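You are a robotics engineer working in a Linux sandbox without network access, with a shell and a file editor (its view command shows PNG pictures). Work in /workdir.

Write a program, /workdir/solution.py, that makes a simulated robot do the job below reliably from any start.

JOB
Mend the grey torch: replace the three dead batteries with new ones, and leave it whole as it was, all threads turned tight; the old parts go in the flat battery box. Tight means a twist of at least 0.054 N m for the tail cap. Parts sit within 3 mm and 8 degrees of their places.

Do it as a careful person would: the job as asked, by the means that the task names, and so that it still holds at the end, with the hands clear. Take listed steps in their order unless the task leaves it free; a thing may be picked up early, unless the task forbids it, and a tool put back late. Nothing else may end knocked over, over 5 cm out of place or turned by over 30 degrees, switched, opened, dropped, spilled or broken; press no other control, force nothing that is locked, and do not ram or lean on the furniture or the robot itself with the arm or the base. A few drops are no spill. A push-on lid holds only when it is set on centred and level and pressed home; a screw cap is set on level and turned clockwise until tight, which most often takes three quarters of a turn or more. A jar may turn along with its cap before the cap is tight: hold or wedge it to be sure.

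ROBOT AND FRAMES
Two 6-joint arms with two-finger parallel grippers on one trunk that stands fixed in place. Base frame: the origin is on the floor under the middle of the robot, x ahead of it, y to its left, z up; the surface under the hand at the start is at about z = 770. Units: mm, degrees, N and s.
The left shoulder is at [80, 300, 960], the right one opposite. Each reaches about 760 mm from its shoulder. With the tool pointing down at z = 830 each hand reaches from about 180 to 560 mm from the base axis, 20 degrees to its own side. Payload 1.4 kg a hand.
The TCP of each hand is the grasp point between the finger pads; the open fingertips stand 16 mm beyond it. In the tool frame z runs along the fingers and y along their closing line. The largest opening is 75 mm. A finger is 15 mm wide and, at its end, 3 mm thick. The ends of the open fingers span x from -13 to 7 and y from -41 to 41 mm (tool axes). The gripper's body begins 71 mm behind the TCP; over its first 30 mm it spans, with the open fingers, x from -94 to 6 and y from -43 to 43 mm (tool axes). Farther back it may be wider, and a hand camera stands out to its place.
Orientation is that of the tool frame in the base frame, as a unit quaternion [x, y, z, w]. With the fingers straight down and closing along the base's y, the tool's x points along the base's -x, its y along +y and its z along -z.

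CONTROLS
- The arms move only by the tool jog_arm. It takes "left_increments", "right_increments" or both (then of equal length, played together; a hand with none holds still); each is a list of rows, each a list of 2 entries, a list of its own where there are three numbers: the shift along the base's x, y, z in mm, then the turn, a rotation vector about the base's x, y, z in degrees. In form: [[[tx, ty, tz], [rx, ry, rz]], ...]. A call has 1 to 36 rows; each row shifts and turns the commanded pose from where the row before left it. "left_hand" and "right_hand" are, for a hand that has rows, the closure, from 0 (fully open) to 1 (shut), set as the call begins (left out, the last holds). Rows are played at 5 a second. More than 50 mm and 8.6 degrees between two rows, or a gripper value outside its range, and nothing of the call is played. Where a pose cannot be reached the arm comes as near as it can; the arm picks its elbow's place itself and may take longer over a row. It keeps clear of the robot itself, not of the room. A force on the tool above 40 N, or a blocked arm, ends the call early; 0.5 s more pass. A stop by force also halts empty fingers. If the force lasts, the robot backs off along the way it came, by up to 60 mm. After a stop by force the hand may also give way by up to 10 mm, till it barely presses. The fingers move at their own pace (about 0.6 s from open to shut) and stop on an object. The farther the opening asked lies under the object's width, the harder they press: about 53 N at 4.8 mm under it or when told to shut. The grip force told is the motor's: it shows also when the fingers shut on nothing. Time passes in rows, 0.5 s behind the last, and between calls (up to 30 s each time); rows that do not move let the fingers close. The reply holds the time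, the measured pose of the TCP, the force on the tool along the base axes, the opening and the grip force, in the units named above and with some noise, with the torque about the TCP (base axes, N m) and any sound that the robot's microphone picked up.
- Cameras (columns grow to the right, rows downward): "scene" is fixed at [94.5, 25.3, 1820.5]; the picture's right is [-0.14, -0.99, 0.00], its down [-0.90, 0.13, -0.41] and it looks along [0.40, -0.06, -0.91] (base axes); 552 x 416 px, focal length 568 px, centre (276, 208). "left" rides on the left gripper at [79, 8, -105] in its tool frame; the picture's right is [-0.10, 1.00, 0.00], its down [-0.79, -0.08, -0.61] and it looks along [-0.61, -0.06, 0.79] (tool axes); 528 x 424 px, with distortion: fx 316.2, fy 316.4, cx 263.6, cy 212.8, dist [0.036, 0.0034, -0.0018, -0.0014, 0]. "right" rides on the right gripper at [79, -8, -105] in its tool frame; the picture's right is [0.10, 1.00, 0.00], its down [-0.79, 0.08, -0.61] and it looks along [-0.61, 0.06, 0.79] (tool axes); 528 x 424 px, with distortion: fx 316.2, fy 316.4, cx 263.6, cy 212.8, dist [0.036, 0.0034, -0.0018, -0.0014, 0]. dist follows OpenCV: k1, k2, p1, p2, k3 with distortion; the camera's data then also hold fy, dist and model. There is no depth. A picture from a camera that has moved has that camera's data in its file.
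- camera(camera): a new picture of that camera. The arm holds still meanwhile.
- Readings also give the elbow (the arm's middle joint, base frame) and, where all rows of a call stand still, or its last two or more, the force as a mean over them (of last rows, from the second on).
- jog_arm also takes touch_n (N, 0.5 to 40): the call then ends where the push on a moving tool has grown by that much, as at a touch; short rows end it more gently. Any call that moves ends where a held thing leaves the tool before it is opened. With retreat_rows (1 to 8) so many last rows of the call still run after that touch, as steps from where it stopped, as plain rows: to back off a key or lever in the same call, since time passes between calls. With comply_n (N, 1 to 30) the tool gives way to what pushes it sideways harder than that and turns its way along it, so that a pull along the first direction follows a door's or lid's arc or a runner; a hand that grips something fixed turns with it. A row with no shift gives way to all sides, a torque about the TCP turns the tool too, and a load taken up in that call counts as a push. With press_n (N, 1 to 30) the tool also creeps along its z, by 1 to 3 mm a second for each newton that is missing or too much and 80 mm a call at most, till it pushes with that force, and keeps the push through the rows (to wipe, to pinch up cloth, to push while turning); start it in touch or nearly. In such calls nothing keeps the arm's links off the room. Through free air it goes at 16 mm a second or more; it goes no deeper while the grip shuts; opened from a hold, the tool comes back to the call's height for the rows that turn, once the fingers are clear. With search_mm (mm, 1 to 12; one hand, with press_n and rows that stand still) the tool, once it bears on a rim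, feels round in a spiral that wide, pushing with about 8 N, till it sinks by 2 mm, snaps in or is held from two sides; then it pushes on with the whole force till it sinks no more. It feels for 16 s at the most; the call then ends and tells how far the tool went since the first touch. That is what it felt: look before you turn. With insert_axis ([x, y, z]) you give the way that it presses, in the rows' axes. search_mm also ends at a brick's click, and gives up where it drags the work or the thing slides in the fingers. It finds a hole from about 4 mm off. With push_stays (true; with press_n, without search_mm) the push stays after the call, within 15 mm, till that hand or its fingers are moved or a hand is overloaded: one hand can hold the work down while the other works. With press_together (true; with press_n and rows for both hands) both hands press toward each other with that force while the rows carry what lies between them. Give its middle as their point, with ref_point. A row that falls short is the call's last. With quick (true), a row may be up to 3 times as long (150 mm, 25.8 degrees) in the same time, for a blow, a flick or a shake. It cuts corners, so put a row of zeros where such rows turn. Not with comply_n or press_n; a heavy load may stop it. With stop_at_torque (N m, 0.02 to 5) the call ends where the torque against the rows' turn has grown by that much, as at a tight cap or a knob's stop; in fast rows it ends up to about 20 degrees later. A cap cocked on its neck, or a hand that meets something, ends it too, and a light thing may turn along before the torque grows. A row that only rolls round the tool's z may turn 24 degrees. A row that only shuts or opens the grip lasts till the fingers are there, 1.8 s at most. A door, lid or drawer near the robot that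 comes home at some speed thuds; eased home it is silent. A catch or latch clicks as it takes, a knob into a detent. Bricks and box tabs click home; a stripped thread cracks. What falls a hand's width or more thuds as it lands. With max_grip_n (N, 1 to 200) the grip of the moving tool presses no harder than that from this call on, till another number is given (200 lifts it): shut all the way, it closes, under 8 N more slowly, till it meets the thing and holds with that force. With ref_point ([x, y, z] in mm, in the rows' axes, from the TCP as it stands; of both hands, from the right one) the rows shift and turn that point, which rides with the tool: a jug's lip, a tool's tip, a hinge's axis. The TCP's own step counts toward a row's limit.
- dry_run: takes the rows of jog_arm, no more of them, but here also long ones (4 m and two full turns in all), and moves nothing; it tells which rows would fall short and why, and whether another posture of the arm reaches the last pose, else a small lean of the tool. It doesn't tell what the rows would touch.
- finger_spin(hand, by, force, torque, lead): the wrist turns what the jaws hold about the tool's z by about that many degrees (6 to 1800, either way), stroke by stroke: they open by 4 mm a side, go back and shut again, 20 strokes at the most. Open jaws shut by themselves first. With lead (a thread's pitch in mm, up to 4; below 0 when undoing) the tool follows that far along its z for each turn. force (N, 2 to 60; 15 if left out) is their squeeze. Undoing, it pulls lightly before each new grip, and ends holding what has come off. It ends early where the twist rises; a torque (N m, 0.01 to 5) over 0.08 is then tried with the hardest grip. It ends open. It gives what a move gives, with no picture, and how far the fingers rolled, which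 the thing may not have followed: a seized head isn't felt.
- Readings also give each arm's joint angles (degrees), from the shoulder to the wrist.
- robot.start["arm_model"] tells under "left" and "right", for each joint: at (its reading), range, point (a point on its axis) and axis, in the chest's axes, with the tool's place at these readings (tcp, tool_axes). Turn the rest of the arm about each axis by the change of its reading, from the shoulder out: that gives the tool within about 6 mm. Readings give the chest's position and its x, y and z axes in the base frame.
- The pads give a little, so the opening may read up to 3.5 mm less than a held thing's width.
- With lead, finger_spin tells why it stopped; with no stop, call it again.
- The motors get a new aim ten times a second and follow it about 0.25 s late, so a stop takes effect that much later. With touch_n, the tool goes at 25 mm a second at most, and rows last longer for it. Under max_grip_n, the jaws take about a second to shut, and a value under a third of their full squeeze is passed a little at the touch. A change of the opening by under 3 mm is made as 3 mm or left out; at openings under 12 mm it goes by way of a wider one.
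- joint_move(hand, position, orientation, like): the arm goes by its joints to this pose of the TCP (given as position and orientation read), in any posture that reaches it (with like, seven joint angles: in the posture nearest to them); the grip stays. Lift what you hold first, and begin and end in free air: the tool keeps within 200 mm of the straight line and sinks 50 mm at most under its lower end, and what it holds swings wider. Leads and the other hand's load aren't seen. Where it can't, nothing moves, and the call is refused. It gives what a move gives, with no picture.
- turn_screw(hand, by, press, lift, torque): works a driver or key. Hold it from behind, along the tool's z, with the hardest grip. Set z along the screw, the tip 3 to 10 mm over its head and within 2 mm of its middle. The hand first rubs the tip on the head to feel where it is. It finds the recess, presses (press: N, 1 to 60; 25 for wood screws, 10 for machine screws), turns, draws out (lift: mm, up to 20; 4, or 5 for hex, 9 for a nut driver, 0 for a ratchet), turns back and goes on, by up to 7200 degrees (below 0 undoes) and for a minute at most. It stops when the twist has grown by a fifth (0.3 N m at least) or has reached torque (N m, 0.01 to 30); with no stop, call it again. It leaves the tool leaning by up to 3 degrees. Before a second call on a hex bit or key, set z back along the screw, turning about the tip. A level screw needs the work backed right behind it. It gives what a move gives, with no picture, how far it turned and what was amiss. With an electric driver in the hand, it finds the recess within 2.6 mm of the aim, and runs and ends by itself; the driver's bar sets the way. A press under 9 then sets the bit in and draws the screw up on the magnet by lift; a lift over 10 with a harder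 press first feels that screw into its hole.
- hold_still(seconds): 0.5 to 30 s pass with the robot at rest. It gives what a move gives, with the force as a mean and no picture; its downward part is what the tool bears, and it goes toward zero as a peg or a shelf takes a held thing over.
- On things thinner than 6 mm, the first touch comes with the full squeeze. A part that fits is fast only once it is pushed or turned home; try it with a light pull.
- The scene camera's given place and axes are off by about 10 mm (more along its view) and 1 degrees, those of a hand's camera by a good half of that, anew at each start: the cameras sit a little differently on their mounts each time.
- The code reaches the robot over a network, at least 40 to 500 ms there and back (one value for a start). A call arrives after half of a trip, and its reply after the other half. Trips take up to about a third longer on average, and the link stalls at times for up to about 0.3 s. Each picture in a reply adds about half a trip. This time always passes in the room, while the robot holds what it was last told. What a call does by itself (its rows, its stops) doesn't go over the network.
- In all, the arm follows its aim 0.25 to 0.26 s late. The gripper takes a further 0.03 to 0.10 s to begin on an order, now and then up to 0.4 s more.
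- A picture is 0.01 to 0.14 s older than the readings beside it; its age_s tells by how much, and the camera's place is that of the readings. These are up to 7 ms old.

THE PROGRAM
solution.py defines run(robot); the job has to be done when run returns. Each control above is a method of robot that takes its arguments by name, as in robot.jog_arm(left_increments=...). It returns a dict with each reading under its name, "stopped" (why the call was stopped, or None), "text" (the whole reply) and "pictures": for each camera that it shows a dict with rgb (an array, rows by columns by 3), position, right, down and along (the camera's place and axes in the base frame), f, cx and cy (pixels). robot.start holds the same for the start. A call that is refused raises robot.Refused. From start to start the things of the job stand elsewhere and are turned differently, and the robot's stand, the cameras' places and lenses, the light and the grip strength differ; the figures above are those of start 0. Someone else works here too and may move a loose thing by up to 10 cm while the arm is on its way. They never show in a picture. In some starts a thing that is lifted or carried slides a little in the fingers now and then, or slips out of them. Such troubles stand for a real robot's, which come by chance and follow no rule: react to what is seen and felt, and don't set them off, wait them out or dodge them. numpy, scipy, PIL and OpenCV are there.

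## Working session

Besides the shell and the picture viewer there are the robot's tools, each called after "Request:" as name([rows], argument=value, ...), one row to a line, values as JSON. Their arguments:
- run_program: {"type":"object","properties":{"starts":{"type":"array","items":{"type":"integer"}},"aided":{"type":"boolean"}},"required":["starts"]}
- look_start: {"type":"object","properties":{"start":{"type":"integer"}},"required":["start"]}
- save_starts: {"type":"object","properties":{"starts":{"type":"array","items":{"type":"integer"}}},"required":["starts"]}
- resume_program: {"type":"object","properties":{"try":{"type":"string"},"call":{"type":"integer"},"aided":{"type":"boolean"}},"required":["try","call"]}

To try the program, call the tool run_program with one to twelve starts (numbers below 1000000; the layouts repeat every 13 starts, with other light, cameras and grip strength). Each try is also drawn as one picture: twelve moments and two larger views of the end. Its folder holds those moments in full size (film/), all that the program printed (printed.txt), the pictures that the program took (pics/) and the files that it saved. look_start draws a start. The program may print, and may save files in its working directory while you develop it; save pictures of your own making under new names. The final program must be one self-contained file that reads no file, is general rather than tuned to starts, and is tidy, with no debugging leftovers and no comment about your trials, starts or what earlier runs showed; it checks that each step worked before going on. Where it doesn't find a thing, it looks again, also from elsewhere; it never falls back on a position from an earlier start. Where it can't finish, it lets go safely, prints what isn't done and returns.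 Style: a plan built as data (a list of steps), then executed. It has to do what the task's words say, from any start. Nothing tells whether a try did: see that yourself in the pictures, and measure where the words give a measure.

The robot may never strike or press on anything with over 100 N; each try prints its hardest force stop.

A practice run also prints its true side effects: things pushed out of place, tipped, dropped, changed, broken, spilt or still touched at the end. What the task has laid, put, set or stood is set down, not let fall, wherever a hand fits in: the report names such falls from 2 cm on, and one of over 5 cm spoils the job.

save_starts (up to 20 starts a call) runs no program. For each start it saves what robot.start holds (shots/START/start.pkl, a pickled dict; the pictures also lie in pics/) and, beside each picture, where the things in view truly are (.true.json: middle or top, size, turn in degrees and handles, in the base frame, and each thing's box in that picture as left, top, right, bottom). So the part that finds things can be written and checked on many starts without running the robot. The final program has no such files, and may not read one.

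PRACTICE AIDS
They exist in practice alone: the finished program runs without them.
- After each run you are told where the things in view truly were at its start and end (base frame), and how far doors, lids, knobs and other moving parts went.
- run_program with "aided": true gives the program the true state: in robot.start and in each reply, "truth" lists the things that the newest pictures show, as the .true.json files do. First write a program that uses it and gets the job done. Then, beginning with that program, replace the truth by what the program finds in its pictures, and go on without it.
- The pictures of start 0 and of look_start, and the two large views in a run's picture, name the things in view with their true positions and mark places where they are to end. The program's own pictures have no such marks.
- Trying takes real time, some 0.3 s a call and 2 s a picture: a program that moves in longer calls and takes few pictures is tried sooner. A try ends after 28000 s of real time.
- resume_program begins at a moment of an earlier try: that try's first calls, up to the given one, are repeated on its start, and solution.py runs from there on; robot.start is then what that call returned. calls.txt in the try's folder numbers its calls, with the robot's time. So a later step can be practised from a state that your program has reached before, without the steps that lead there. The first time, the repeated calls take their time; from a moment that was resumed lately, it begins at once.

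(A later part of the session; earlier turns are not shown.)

```bash
cd /workdir; ls; wc src/*.py
```

```text
__pycache__
dev
fv.py
lg
mk.py
mk.sh
mont.py
pics
runs
shots
sm
solution.py
src
src_044
src_045
src_047
src_049
start0
sv.py
v
   135    502   3889 src/10_geometry.py
   305   1926  15757 src/20_arm.py
    89    510   4267 src/30_view.py
   169   1001   8781 src/40_calibrate.py
   308   2266  16833 src/45_shapes.py
   170   1043   7993 src/50_room.py
   121    704   5089 src/55_things.py
    86    480   3902 src/60_robot.py
   138    876   7817 src/62_motion.py
   348   1959  17564 src/64_handling.py
   590   3176  28722 src/70_job.py
    59    307   2765 src/80_plan.py
  2518  14750 123379 total
```

```bash
cd /workdir; cat src/70_job.py
```

```text
# ---------------------------------------------------------------- the steps of the job

STROKE = 160                               # degrees by which one grip turns the cap
ON_CAP = back(BY_CAP.grip(0), MOUTH)       # the torch's pose in the hand that turns its cap
WORK_SIDE = heading(0, 22)                 # where the slot in work faces, in the right tool
TIGHT = 0.14                               # N m of twist, well over the 0.054 that are asked
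TIPPING = -44                              # degrees by which the torch is tilted to empty it
# By how much the carrier stands out of the torch when it can be gripped, and when it is clear.
HALF_OUT, CLEAR = 32, 59
# How a part is fitted by feel: one edge dips in first and finds the wall, and then the part is
# set straight under a light push. Each stage gives the push toward the wall and inward, how far
# behind the leading edge it bears, the slide and the tilt.
ENTERING = [(0, 4, 8, 0, 18), (3, 5, 8, 2, 18), (4, 6, 8, 1, 18), (3, 7, 8, 0, 13),
            (2, 7, 8, 0, 8), (2, 7, 12, 0, 4), (1, 7, 12, 0, 0), (0, 7, 12, 0, -4)]
CAPPING = [(0, 5, 0, 0, 16), (0, 11, 0, 0, 16), (3, 5, 0, 2, 16), (5, 5, 0, 2, 16),
           (6, 6, 0, 2, 16), (3, 6, 0, 0, 10), (3, 6, 0, 0, 5), (2, 6, 0, 0, 0), (0, 6, 0, 0, 0)]
SEATING = [(0, 4, 0, 0, 20), (3, 5, 0, 2, 20), (5, 5, 0, 2, 20), (7, 5, 0, 2, 20),
           (4, 7, 0, 0, 13), (3, 8, 5, 0, 7), (1, 13, 18, 0, 5), (0, 17, 20, 0, 4)]
EASING_OUT = [(0, -pull, 0, 0, dip) for pull in (5, 7, 9) for dip in (0, 2, 0, -2)]
# Where the dead cells go in the box, clear of the heap in its middle: x, y and bearing.
BERTHS = [(-30, -6, -73), (17.5, 23.5, -3), (32.5, -6, -85)]


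def standing_out(torch, distance):
    """The pose of a carrier that stands out of the torch's mouth."""
    return back(torch, CARRIER_END - MOUTH - distance)


def dipped(site, place, dip):
    """A pose near a site, with its x axis tilted inward."""
    return site @ pose(place, turn(dip * EY))


def off_slot(carrier, tool):
    """A cost for coming at the carrier other than straight at a slot."""
    return (wrap(azimuth(-(inv(carrier) @ tool)[:, :3, 2]), 120) / 10) ** 2


class Job(Body):
    """The right hand holds the work, and the left one works on it."""

    def __init__(self, robot):
        super().__init__(robot)
        left, right = self.arms
        self.torch = Thing("torch", TORCH_SHAPE, olive, right, BY_BARREL)
        self.cap = Thing("tail cap", CAP_SHAPE, olive, left, BY_CAP)
        self.paints = ["red"] * 3              # of the cells in the carrier's slots
        self.carrier = Thing("carrier", carrier_shape(self.paints), red_or_white, left, BY_WAIST)
        self.dead = [Thing("dead cell", DEAD_SHAPE, bright_red, right, grasp)
                     for grasp in (BY_NEAR_END, BY_NEAR_END, BY_FAR_END)]
        self.fresh = [Thing("new cell", RACKED_SHAPE, white, left, BY_MIDDLE) for _ in SLOTS]
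        self.seats = [twirl(slot) @ pose(SEAT * EX) for slot in SLOTS]
        self.seating = None                    # the slot being filled, and the left hand's pose there
        self.torch_place = None                # where it stood,
        self.torch_grip = BY_TAIL.grip(0.5)    # and how it was lifted

    def take_stock(self):
        self.map_room()
        views = self.scan(self.right, [420, -60]) + self.scan(self.left, [380, 220])
        self.spot_cells(views[3:])
        if not self.spot(self.torch, views):
            self.find(self.torch)
        self.things, self.torch_place = [self.torch, *self.fresh], self.torch.at

    def spot_cells(self, views):
        """Note which holes of the stand hold the new cells that have not been taken yet."""
        if not self.room.find_stand(views):
            raise Trouble("the stand with the new cells is not in sight")
        fits = [fit_shape(FILLED_HOLE, pose(hole), [3, 3, 1.5, 0, 0, 0], views)
                for hole in carry(self.room.stand, grid([-45, 0, 45], [-18, 18], [6]))]
        print("  cells", [(w[:3, 3].round(), round(float(s), 2)) for w, s in fits])  #D
        racked = [cell for cell in self.fresh if cell.shape is RACKED_SHAPE]
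        fits = sorted(fits, key=lambda fit: -fit[1])[:len(racked)]
        places = sorted((where for where, strength in fits if strength > FOUND), key=lambda a: a[1, 3])
        for cell in racked[::-1]:
            if places:
                cell.place = places.pop()
            elif cell.holder is None and cell.grasp is not None:
                cell.shape = FRESH_SHAPE
            else:
                raise Trouble("a new cell is not in the stand")

    def find(self, thing):
        if self.seating is not None and thing in self.fresh:
            return self.note_seated(thing)     # the check of its slot will tell if it is not there
        if thing.shape is RACKED_SHAPE:
            self.spot_cells(self.scan(self.left, self.room.stand[:3, 3]))
        if thing.shape is not RACKED_SHAPE:
            super().find(thing)

    def note_loose(self, part, grip):
        """Note that a part has come loose in the left hand."""
        part.place = self.left.at @ grip
        part.pass_to(self.left)
        self.things.append(part)

    def note_stowed(self, part):
        """Note that a part is no longer loose."""
        part.pass_to(None)
        self.things.remove(part)

    def take_torch(self):
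        torch = self.torch
        if torch.holder is None and torch.at[2, 2] > 0.7:
            self.pick(self.left, torch, BY_TAIL)
            self.torch_place, self.torch_grip = torch.place, torch.grip
        self.hold(self.right, torch, BY_BARREL)

    def present_tail(self):
        """Hold the torch so that the left hand can turn about its axis. Returns that hand's
        pose as a function of its turn."""
        turns = grid([0, -0.5, -0.25, 0.25, 0.5]) * STROKE
        swivel, _ = self.meet(self.torch, lambda where, swivel, _: aim(where, ON_CAP, swivel + turns),
                              "turn the cap", slope=(30, 70))
        return lambda turned=0: aim(self.torch.at, ON_CAP, swivel + turned)

    def strokes(self, way):
        """Take grip after grip on the cap, and yield the path of a stroke for each.
        way is 1 to undo it and -1 to do it up."""
        self.take_torch()
        left, hand_pose = self.left, self.present_tail()
        turns = way * np.linspace(-STROKE / 2, STROKE / 2, 25)
        left.jaws(BY_CAP.opening)
        self.close_in(left, self.torch, lambda: hand_pose(turns[0]), 0.8, (55, 20))
        for _ in range(14):
            self.grip(left, self.cap, BY_CAP)
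            yield left.solve(hand_pose(turns[1:]))
            left.jaws(BY_CAP.opening)
            left.follow(left.solve(hand_pose(turns[-2::-1])), 2)
            self.measure(self.torch, left.look())
            left.settle(hand_pose(turns[0]), 1)
        raise Trouble("the tail cap turns without end")

    def comes_free(self, forces):
        """Pull the left hand straight back from the work, harder and harder, till it gives."""
        def distance():
            return carry(inv(left.at), work.at[:3, 3])[2]

        left, work, commands = self.left, self.right.load, [arm.command for arm in self.arms]
        before = distance()
        for force in forces:
            self.press(-force * left.at[:3, 2], carry(left.at, TIP * EZ))
            print("  pull", TAP.n, force, round(distance() - before, 1), left.width)  #D
            if distance() - before > 7 + force / 2:
                self.relax()
                left.back_off(25)
                return True
        left.play(commands[:1], 2, commands[1:])
        return False

    def unscrew_cap(self):
        left = self.left
        for path in self.strokes(1):
            left.follow(path, 2)
            if self.comes_free((5, 9)):
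                break
        self.torch.shape, self.torch.spills = BODY_SHAPE, True
        self.note_loose(self.cap, BY_CAP.grip(0))
        left.back_off(30)

    def park_cap(self):
        self.put_down(self.left, lambda where: -where[:, 1, 3] / 200)

    def take_out_carrier(self):
        """Let the carrier slide half out, against the left hand's shut fingers, and take it."""
        def waist(where, swivel, out):
            return aim(standing_out(where, out), BY_WAIST.grip(0), swivel)

        left, torch, carrier = self.left, self.torch, self.carrier
        self.put_down(left)
        self.hold(self.right, torch, BY_BARREL)
        swivel, _ = self.meet(
            torch, lambda where, swivel, _: [waist(where, swivel, out) for out in (CLEAR, HALF_OUT)],
            "take out the carrier", slope=(3, 6), tilts=(0, TIPPING))
        left.jaws(BY_WAIST.opening)
        self.close_in(left, torch, lambda: waist(torch.at, swivel, CLEAR), 1)
        left.jaws(6)
        self.tilt_together(torch.at, TIPPING)
        left.jaws(BY_WAIST.opening)
        self.measure(torch, left.look())
        left.go(waist(torch.at, swivel, HALF_OUT), 1, pace=6)
        left.look()  #D
        self.grip(left, carrier, BY_WAIST)
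        self.draw_out(BY_WAIST.grip(0))
        self.note_loose(carrier, BY_WAIST.grip(0))
        torch.spills = False
        self.check_grip(left)

    def draw_out(self, grip):
        """Draw the carrier the rest of the way out of the torch, by feel where it binds."""
        left, torch = self.left, self.torch
        site = inv(torch.at) @ left.at @ grip
        for _ in range(4):
            left.go(back(torch.at @ site, HALF_OUT - CLEAR - 15) @ inv(grip), pace=4)
            print("  drawn", TAP.n, self.place_in(site, grip).round(1))  #D
            if self.place_in(site, grip)[2] > CLEAR - HALF_OUT:
                return
            self.relax()
            self.feel_in(site, grip, EASING_OUT)
        self.let_go(left)
        raise Trouble("the carrier binds in the torch")

    # -- the cells

    def present_slot(self, paint):
        """Hold the carrier by its ends, with a slot that has such a cell to the work side."""
        def askew(grip):
            return np.array([angle((grip @ self.seats[slot])[..., :3, 0], WORK_SIDE)
                             for slot in slots])

        def cost(where, tool):
            return (askew(inv(tool) @ where).min(0) / 15) ** 2

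        slots = [slot for slot, each in enumerate(self.paints) if each == paint]
        for _ in range(4):
            if self.carrier.holder is None:
                self.hold(self.left, self.carrier, BY_WAIST)
            self.hold(self.right, self.carrier, BY_ENDS, cost)
            self.check_grip(self.right)
            print("  askew", askew(self.carrier.grip))  #D
            if askew(self.carrier.grip).min() < (21 if paint else 30):
                return slots[askew(self.carrier.grip).argmin()]
            self.hold(self.left, self.carrier, FOR_TURNING, off_slot)
        raise Trouble("the carrier does not turn the right way")

    def note_slot(self, slot, paint):
        self.paints[slot] = paint
        self.carrier.shape = carrier_shape(self.paints)

    def slot_down(self, slot):
        """A cost for holding the carrier so that a loose cell would roll out of a slot."""
        def cost(where, _):
            up, aside, _ = (where @ self.seats[slot])[:, 2, :3].T
            return 10 * np.maximum(0.2 + 0.55 * np.abs(aside) - up, 0)

        return cost

    def push(self, force):
        """Press the left fingertips straight ahead, against the work."""
        self.press(force * self.left.at[:3, 2], carry(self.left.at, TIP * EZ))

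    def pull_cell(self, cell):
        def poses(where, _, share):
            return [where @ seat @ inv(facing(FROM_SLOT.grip(share)))]

        left, carrier, slot = self.left, self.carrier, self.present_slot("red")
        seat = self.seats[slot]
        choice = self.meet(carrier, poses, "pull a cell", self.slot_down(slot))
        left.jaws(FROM_SLOT.opening + 12)
        view = self.close_in(left, carrier, lambda: back(poses(carrier.at, *choice)[0], 9), 1, (45, 0))
        side_view, own_seat = self.right.look(), self.right.at @ carrier.grip @ seat
        plus = plus_end(carrier.at @ seat, view) + plus_end(own_seat, side_view, in_slot=True)
        if abs(plus) < 0.2:
            raise Trouble("it cannot be seen which way round a dead cell lies")
        if plus < 0:
            self.seats[slot] = seat @ END_OVER_END
        left.jaws(FROM_SLOT.opening)
        left.go(poses(carrier.at, *choice)[0], 1, pace=3)
        self.right.look()  #D
        self.push(4)
        self.grip(left, cell, FROM_SLOT)
        self.right.look()  #D
        grip = inv(left.at) @ carrier.at @ self.seats[slot]
        if not self.comes_free((7, 10, 13, 16, 20, 25)):
            raise Trouble("a dead cell sticks in the carrier")
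        self.note_loose(cell, grip)
        self.note_slot(slot, None)
        self.check_grip(left)

    def fetch_cell(self, cell):
        if cell.shape is RACKED_SHAPE:
            self.pick(self.left, cell, BY_TOP)
            cell.shape = FRESH_SHAPE
        self.put_down(self.left)

    def lean_along(self, path, force, point):
        """Move the left hand while a point in its frame keeps pushing on the work."""
        left = self.left
        left.play([command + left.strain(q, force, carry(left.forward(q), point))
                   for command, q in zip(left.leading(path), path)], 2)

    def touch_down(self, site, edge, across, dip):
        """Lower an edge of the left hand's load, a pose in its tool, onto a site, a pose on the
        right hand's load. Their z axes point outward, and their x axes to the wall."""
        for _ in range(4):
            for height, within in (4, 0.8), (-1, None):
                goal = dipped(self.right.load.at @ site, [across, 0, height], dip)
                self.left.go(goal @ inv(edge), within, pace=3)
            print("  down", TAP.n, self.place_in(site, edge).round(1))  #D
            if norm((self.place_in(site, edge)[:2] - [across, 0]) / [2.5, 1.5]) < 1:
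                return

    def feel_in(self, site, edge, stages):
        """Work an edge into a site. It ends early where nothing holds against the push."""
        left, work, place = self.left, self.right.load, self.place_in(site, edge)
        for aside, inward, behind, slide, dip in stages:
            force, point = (work.at @ site)[:3, :3] @ [aside, 0, -inward], carry(edge, -behind * EX)
            self.press(force, carry(left.at, point), 2)
            last, place = place, self.place_in(site, edge)
            if norm(place - last) > 14 or norm(place) > 26:
                print("  ran", TAP.n, aside, inward, place.round(1))  #D
                return self.relax()
            goal = dipped(work.at @ site, place + slide * EX, dip) @ inv(edge)
            self.lean_along(left.line([goal], 1.5), force, point)
            print("  feel", TAP.n, aside, inward, gap(inv(work.at @ site) @ left.at @ edge, np.eye(4)).round(1), norm(left.force).round(), norm(self.right.force).round())  #D
            if inward != 5 or aside == 7: self.right.look()  #D

    def place_in(self, site, edge):
        return (inv(self.right.load.at @ site) @ self.left.at @ edge)[:3, 3]

    def withdraw(self, site, edge):
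        """Take the left hand's load straight out of a site."""
        self.relax()
        outward = (self.right.load.at @ site)[:3, 2]
        self.left.go(moved(self.left.at, (20 - self.place_in(site, edge)[2]) * outward), pace=5)

    def stands_proud(self, slot):
        """By how much each end of a new cell stands out of its seat; infinite if it is not seen."""
        view = self.right.look()
        if self.paints[slot]:
            self.measure(self.carrier, view, needed=False)
        carrier = self.right.at @ self.carrier.grip
        seat = carrier @ self.seats[slot]
        view.hands, view.loads = [], [(carrier_shape([None] * 3), carrier)]
        where, strength = fit_shape(FRESH_SHAPE, seat @ pose([1, 0, SPRUNG]),
                                    [3, 0.5, 1.5, 0.5, 6, 0], [view], seat)
        print("  proud", TAP.n, carry(inv(seat) @ where, [-20 * EZ, 20 * EZ]).ravel().round(1), round(strength, 2), [t["now"] for t in TAP.things if "contact spring" in t["name"]])  #D
        ring = plus_end(where, view, in_slot=True)
        if ring < max(0.08, 0.85 - strength):
            return np.full(2, np.inf)
        return carry(inv(seat) @ where, [-20 * EZ, 20 * EZ])[:, 0]

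    def seat_cell(self, cell):
        """Dip a cell's plus end into the slot, slide it up to the contact, and press the other
        end down the spring. The fingers let go only when the spring holds it."""
        def poses(where, *_):
            return [dipped(where @ site, place, dip) @ inv(facing(cell.grip) @ PLUS_FACE)
                    for place, dip in (([-5, 0, 15], 20), ([-5, 0, 3], 20), ([0, 0, 0], 0))]

        left, carrier, slot = self.left, self.carrier, self.present_slot(None)
        site = back(self.seats[slot], -SPRUNG) @ PLUS_FACE
        self.hold(left, cell, BY_MIDDLE)
        self.check_grip(left)
        self.meet(carrier, poses, "put in a cell", self.slot_down(slot))
        self.close_in(left, carrier, lambda: poses(carrier.at)[0], 2, (35, 0))
        if plus_end(cell.at, self.measure_both(PLUS_FACE[:3, 3], site[:3, 3])) < -0.2:
            cell.grip = cell.sighted = cell.grip @ END_OVER_END
            self.put_down(left)
            raise Trouble("a new cell lay the other way round")
        for tool, within in zip(poses(carrier.at), (1.2, 0.8)):
            left.go(tool, within, pace=3)
        self.right.look(), left.look()  #D
        edge = facing(cell.grip) @ PLUS_FACE
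        self.seating = slot, inv(self.right.at) @ poses(carrier.at)[2]
        self.feel_in(site, edge, SEATING)
        self.relax()
        if self.stands_proud(slot).max() > 5.5:
            self.withdraw(site, edge)
            if self.place_in(site, edge)[2] < 13:
                self.comes_free((7, 12, 17))
            self.seating = None
            raise Trouble("a new cell does not go into its slot")
        self.seating = slot, inv(self.right.at) @ left.at
        self.note_seated(cell)
        left.jaws(FROM_SLOT.opening)
        left.back_off(14)

    def note_seated(self, cell):
        self.note_stowed(cell)
        self.note_slot(self.seating[0], "white")

    def put_in_cell(self, cell):
        """Seat a new cell, and press it home with the shut fingers where they let go of it."""
        if cell in self.things:
            self.seat_cell(cell)
        left, (slot, tool), along = self.left, self.seating, 0
        left.jaws(4)
        for force in 17, 20, 24:
            goal = moved(self.right.at @ tool, along * (self.carrier.at @ self.seats[slot])[:3, 2])
            left.go(back(goal, 12), 0.8, pace=4)
            left.look()  #D
            for share in 0.2, 0.5, 1:
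                if carry(inv(self.right.at @ tool), left.at[:3, 3])[2] < 6:
                    self.push(share * force)
                    print("  push", TAP.n, share * force, carry(inv(self.right.at @ tool), left.at[:3, 3]).round(1))  #D
            self.right.look()  #D
            self.relax()
            left.back_off(16)
            minus, plus = self.stands_proud(slot)
            if max(minus, plus) < 1.5:
                self.seating = None
                return
            along = 14 if plus > minus else -5
        if np.isfinite(plus):
            raise Trouble("a new cell stands out of its slot")
        self.seating = None
        self.note_slot(slot, None)
        self.things.append(cell)
        raise Lost(cell)

    # -- putting the torch together

    def insert_carrier(self):
        """Work the carrier's front end into the torch, and let it slide down from there. It is
        tilted toward one finger, as it would swivel between them the other way."""
        def sideways(share):
            return facing(carrier.grip) @ twirl(np.where(share < 0.5, -90, 90))

        def mouth(where, swivel, share):
            return aim(back(where, -MOUTH), carrier.grip, swivel) @ sideways(share)

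        def poses(where, swivel, share):
            return [dipped(mouth(where, swivel, share), place, dip) @ inv(sideways(share) @ FRONT_RIM)
                    for place, dip in (([8, 0, 12], 18), ([8, 0, -2], 18), ([12, 0, -25], 0))]

        left, torch, carrier = self.left, self.torch, self.carrier
        self.hold(left, carrier, BY_WAIST, off_slot)
        self.hold(self.right, torch, BY_BARREL)
        self.check_grip(left)
        swivel, share = self.meet(torch, poses, "put in the carrier", slope=(42, 65))
        self.close_in(left, torch, lambda: poses(torch.at, swivel, share)[0], 2, (40, 0))
        self.measure_both(-CARRIER_END * EZ, MOUTH * EZ)
        site, edge = inv(torch.at) @ mouth(torch.at, swivel, share), sideways(share) @ FRONT_RIM
        self.touch_down(site, edge, 8, 18)
        for stages in ENTERING, ENTERING[3:]:
            self.feel_in(site, edge, stages)
            self.relax()
            place = self.place_in(site, edge)
            print("  sunk", TAP.n, place.round(1)), self.right.look(), TAP.rel("battery carrier")  #D
            astray = norm(place[:2] - [12, 0]) > 7
            if astray or place[2] < -14:
                break
        if astray or place[2] > -14:
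            self.withdraw(site, edge)
            self.put_down(left)
            raise Trouble("the carrier does not go into the torch")
        self.note_stowed(carrier)
        torch.spills = True
        left.jaws(BY_WAIST.opening)
        left.back_off(45)

    def put_carrier_back(self):
        """Insert the carrier, and see that its tail end shows in the torch's mouth."""
        def contact(arm, reach):
            view = arm.look()
            self.measure(torch, view, needed=False)
            print("  contact", TAP.n, wide_contact(back(torch.at, -MOUTH - 3), view, reach)), TAP.rel("battery carrier")  #D
            return wide_contact(back(torch.at, -MOUTH - 3), view, reach)

        def poses(where, swivel, _):
            return [back(aim(where, ON_CAP, swivel), 30)]

        torch = self.torch
        if self.carrier in self.things:
            self.insert_carrier()
        self.hold(self.right, torch, BY_BARREL)
        if contact(self.right, 3) > 5:
            return
        choice = self.meet(torch, poses, "look into the torch", slope=(35, 65))
        self.travel(self.left, poses(torch.at, *choice)[0])
        if contact(self.left, 9) < 3:
            self.find(self.carrier)
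            self.things.append(self.carrier)
            torch.spills = False
            raise Trouble("the carrier has fallen beside the torch")

    def start_thread(self):
        """Dip the cap's lip into the mouth, slide it up to the wall, level the cap and turn it,
        all under a push against the carrier's spring."""
        def mouth():
            return frame(carry(torch.at, MOUTH * EZ), torch.at[:3, 2], hand_pose(STROKE / 2)[:3, 0])

        left, torch, cap = self.left, self.torch, self.cap
        self.hold(self.right, torch, BY_BARREL)
        self.hold(left, cap, BY_CAP)
        hand_pose = self.present_tail()
        self.check_grip(left)
        lip = frame(cap.grip[:3, 3], cap.grip[:3, 2], EX) @ pose(SPIGOT)
        self.close_in(left, torch, lambda: dipped(mouth(), [9, 0, 10], 16) @ inv(lip), 2, (30, 0))
        self.measure_both(SPIGOT * EZ, MOUTH * EZ)
        site = inv(torch.at) @ mouth()
        self.touch_down(site, lip, 9, 16)
        self.feel_in(site, lip, CAPPING)
        self.right.look(), TAP.rel("tail cap")  #D
        for _ in range(4):
            print("  lip", TAP.n, self.place_in(site, cap.grip @ pose(SPIGOT * EZ)).round(1))  #D
            if norm(self.place_in(site, cap.grip @ pose(SPIGOT * EZ))) > 10:
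                self.withdraw(site, lip)
                raise Trouble("the tail cap has slid off the torch's mouth")
            turns = twirl(np.linspace(0, -STROKE / 4, 8)[1:])
            self.lean_along(left.solve(left.at @ cap.grip @ turns @ inv(cap.grip)),
                            -6 * torch.at[:3, 2], cap.grip[:3, 3])
        self.right.look(), TAP.rel("tail cap")  #D
        if self.comes_free((0, 5, 9)):
            raise Trouble("the thread of the tail cap does not catch")
        self.note_stowed(cap)
        torch.shape, torch.spills = TORCH_SHAPE, False
        self.let_go(left)

    def turn_tight(self):
        """Do the cap up till both wrists feel its twist rise. Returns how far it has turned."""
        left, right, twists = self.left, self.right, []
        for path in self.strokes(-1):
            for part in np.split(path, 8):
                left.follow(part, 2)
                twists.append((right.moment - left.moment) @ left.at[:3, 2] / 2)
                if twists[-1] > min(np.median(twists), 0.15) + TIGHT:
                    print("  twists", np.array(twists))  #D
                    self.let_go(left)
                    return len(twists) * STROKE / 8

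    def screw_cap(self):
        just_set_on = self.cap in self.things
        if just_set_on:
            self.start_thread()
        if self.turn_tight() < STROKE and just_set_on:
            self.unscrew_cap()
            raise Trouble("the tail cap sat askew")

    def take_tail(self):
        """Have the left hand hold the torch in the way in which it lifted it."""
        def as_before(where, tool):
            return angle((inv(tool) @ where)[:, :3, 2], self.torch_grip[:3, 2]) / 4

        self.torch.taker, self.torch.usual = self.left, BY_TAIL
        self.hold(self.left, self.torch, BY_TAIL, as_before)
        self.check_grip(self.left)

    def stand_torch(self):
        self.take_tail()
        self.put_down(self.left, lambda where: norm(where[:, :2, 3] - self.torch_place[:2, 3]) / 3)

    # -- clearing away

    def find_box(self):
        places = [] if self.room.box is None else [self.room.box[:2, 3]]
        for place in places + [(520, -150), (540, -330)]:
            if self.room.find_box(self.scan(self.right, place)):
                return
        raise Trouble("the flat battery box is not in sight")

    def box_cell(self, cell, berth):
        """Lay a dead cell in the box, as low down as the fingers fit in."""
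        def tool(aside, height, dip, swivel):
            grip = cell.grip if cell.grip[0, 2] > 0 else cell.grip @ END_OVER_END
            lying = placed(*berth[:2], height, berth[2], dip) @ pose(np.multiply.outer(aside, EX))
            return self.room.box @ aim(lying, grip, swivel)

        def lay_out(aside, height, dip, swivel):
            goal = tool(aside, height, dip, swivel)
            balls = np.vstack([finger_balls(10), place_balls(cell.grip, cell.shape.balls)])
            to_heap, to_walls = room_in_box(place_balls(inv(self.room.box) @ goal, balls))
            drop = height - HEAP[0][2, 3]
            cramped = (np.maximum(12 - to_heap, 0) / 3) ** 2 + (np.maximum(3 - to_walls, 0) / 1.5) ** 2
            return (cramped + (drop / 18) ** 4 + shortfall(drop - 0.37 * np.abs(dip), 2, 4)
                    + shortfall(right.margin(right.inverse(goal)), 3, 14)), [{right: raised(goal, 45)}]

        right = self.right
        self.hold(right, cell, cell.usual)
        self.check_grip(right)
        choice = self.choose([(-5, 5), (-30, 0), (-35, 35), (-50, 50)], lay_out, None, None,
                             "reach into the box")
        print("  room", np.round(room_in_box(place_balls(inv(self.room.box) @ tool(*choice), np.vstack([finger_balls(10), place_balls(cell.grip, cell.shape.balls)]))), 1))  #D
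        self.make_way(self.left, raised(tool(*choice), 45))
        self.travel(right, raised(tool(*choice), 45))
        for rise, within in (32, 3), (20, 1.2):
            view = right.look()
            self.measure(cell, view, needed=False)
            where, strength = fit_shape(BOX_SHAPE, self.room.box, [4, 4, 1, 0.3, 0.3, 2], [view])
            print("  box", TAP.n, gap(where, self.room.box).round(1), strength)  #D
            if strength < FOUND:
                self.find_box()
                raise Trouble("the flat battery box was not where it should be")
            self.room.box = where
            right.settle(raised(tool(*choice), (right.at - tool(*choice))[2, 3]), within)
            right.go(raised(tool(*choice), rise), pace=3)
        for rise in 12, 6, 0:
            right.go_on(raised(tool(*choice), rise))
        right.look()  #D
        self.note_stowed(cell)
        right.jaws(12.7)
        right.go(raised(right.at, 50), pace=5)
        right.look(), TAP.tr("dead battery", "flat battery box")  #D

    def clear_hands(self):
        for arm in self.arms:
            self.put_down(arm)
            self.travel(arm, arm.forward(HOME))
            arm.jaws(75)
```

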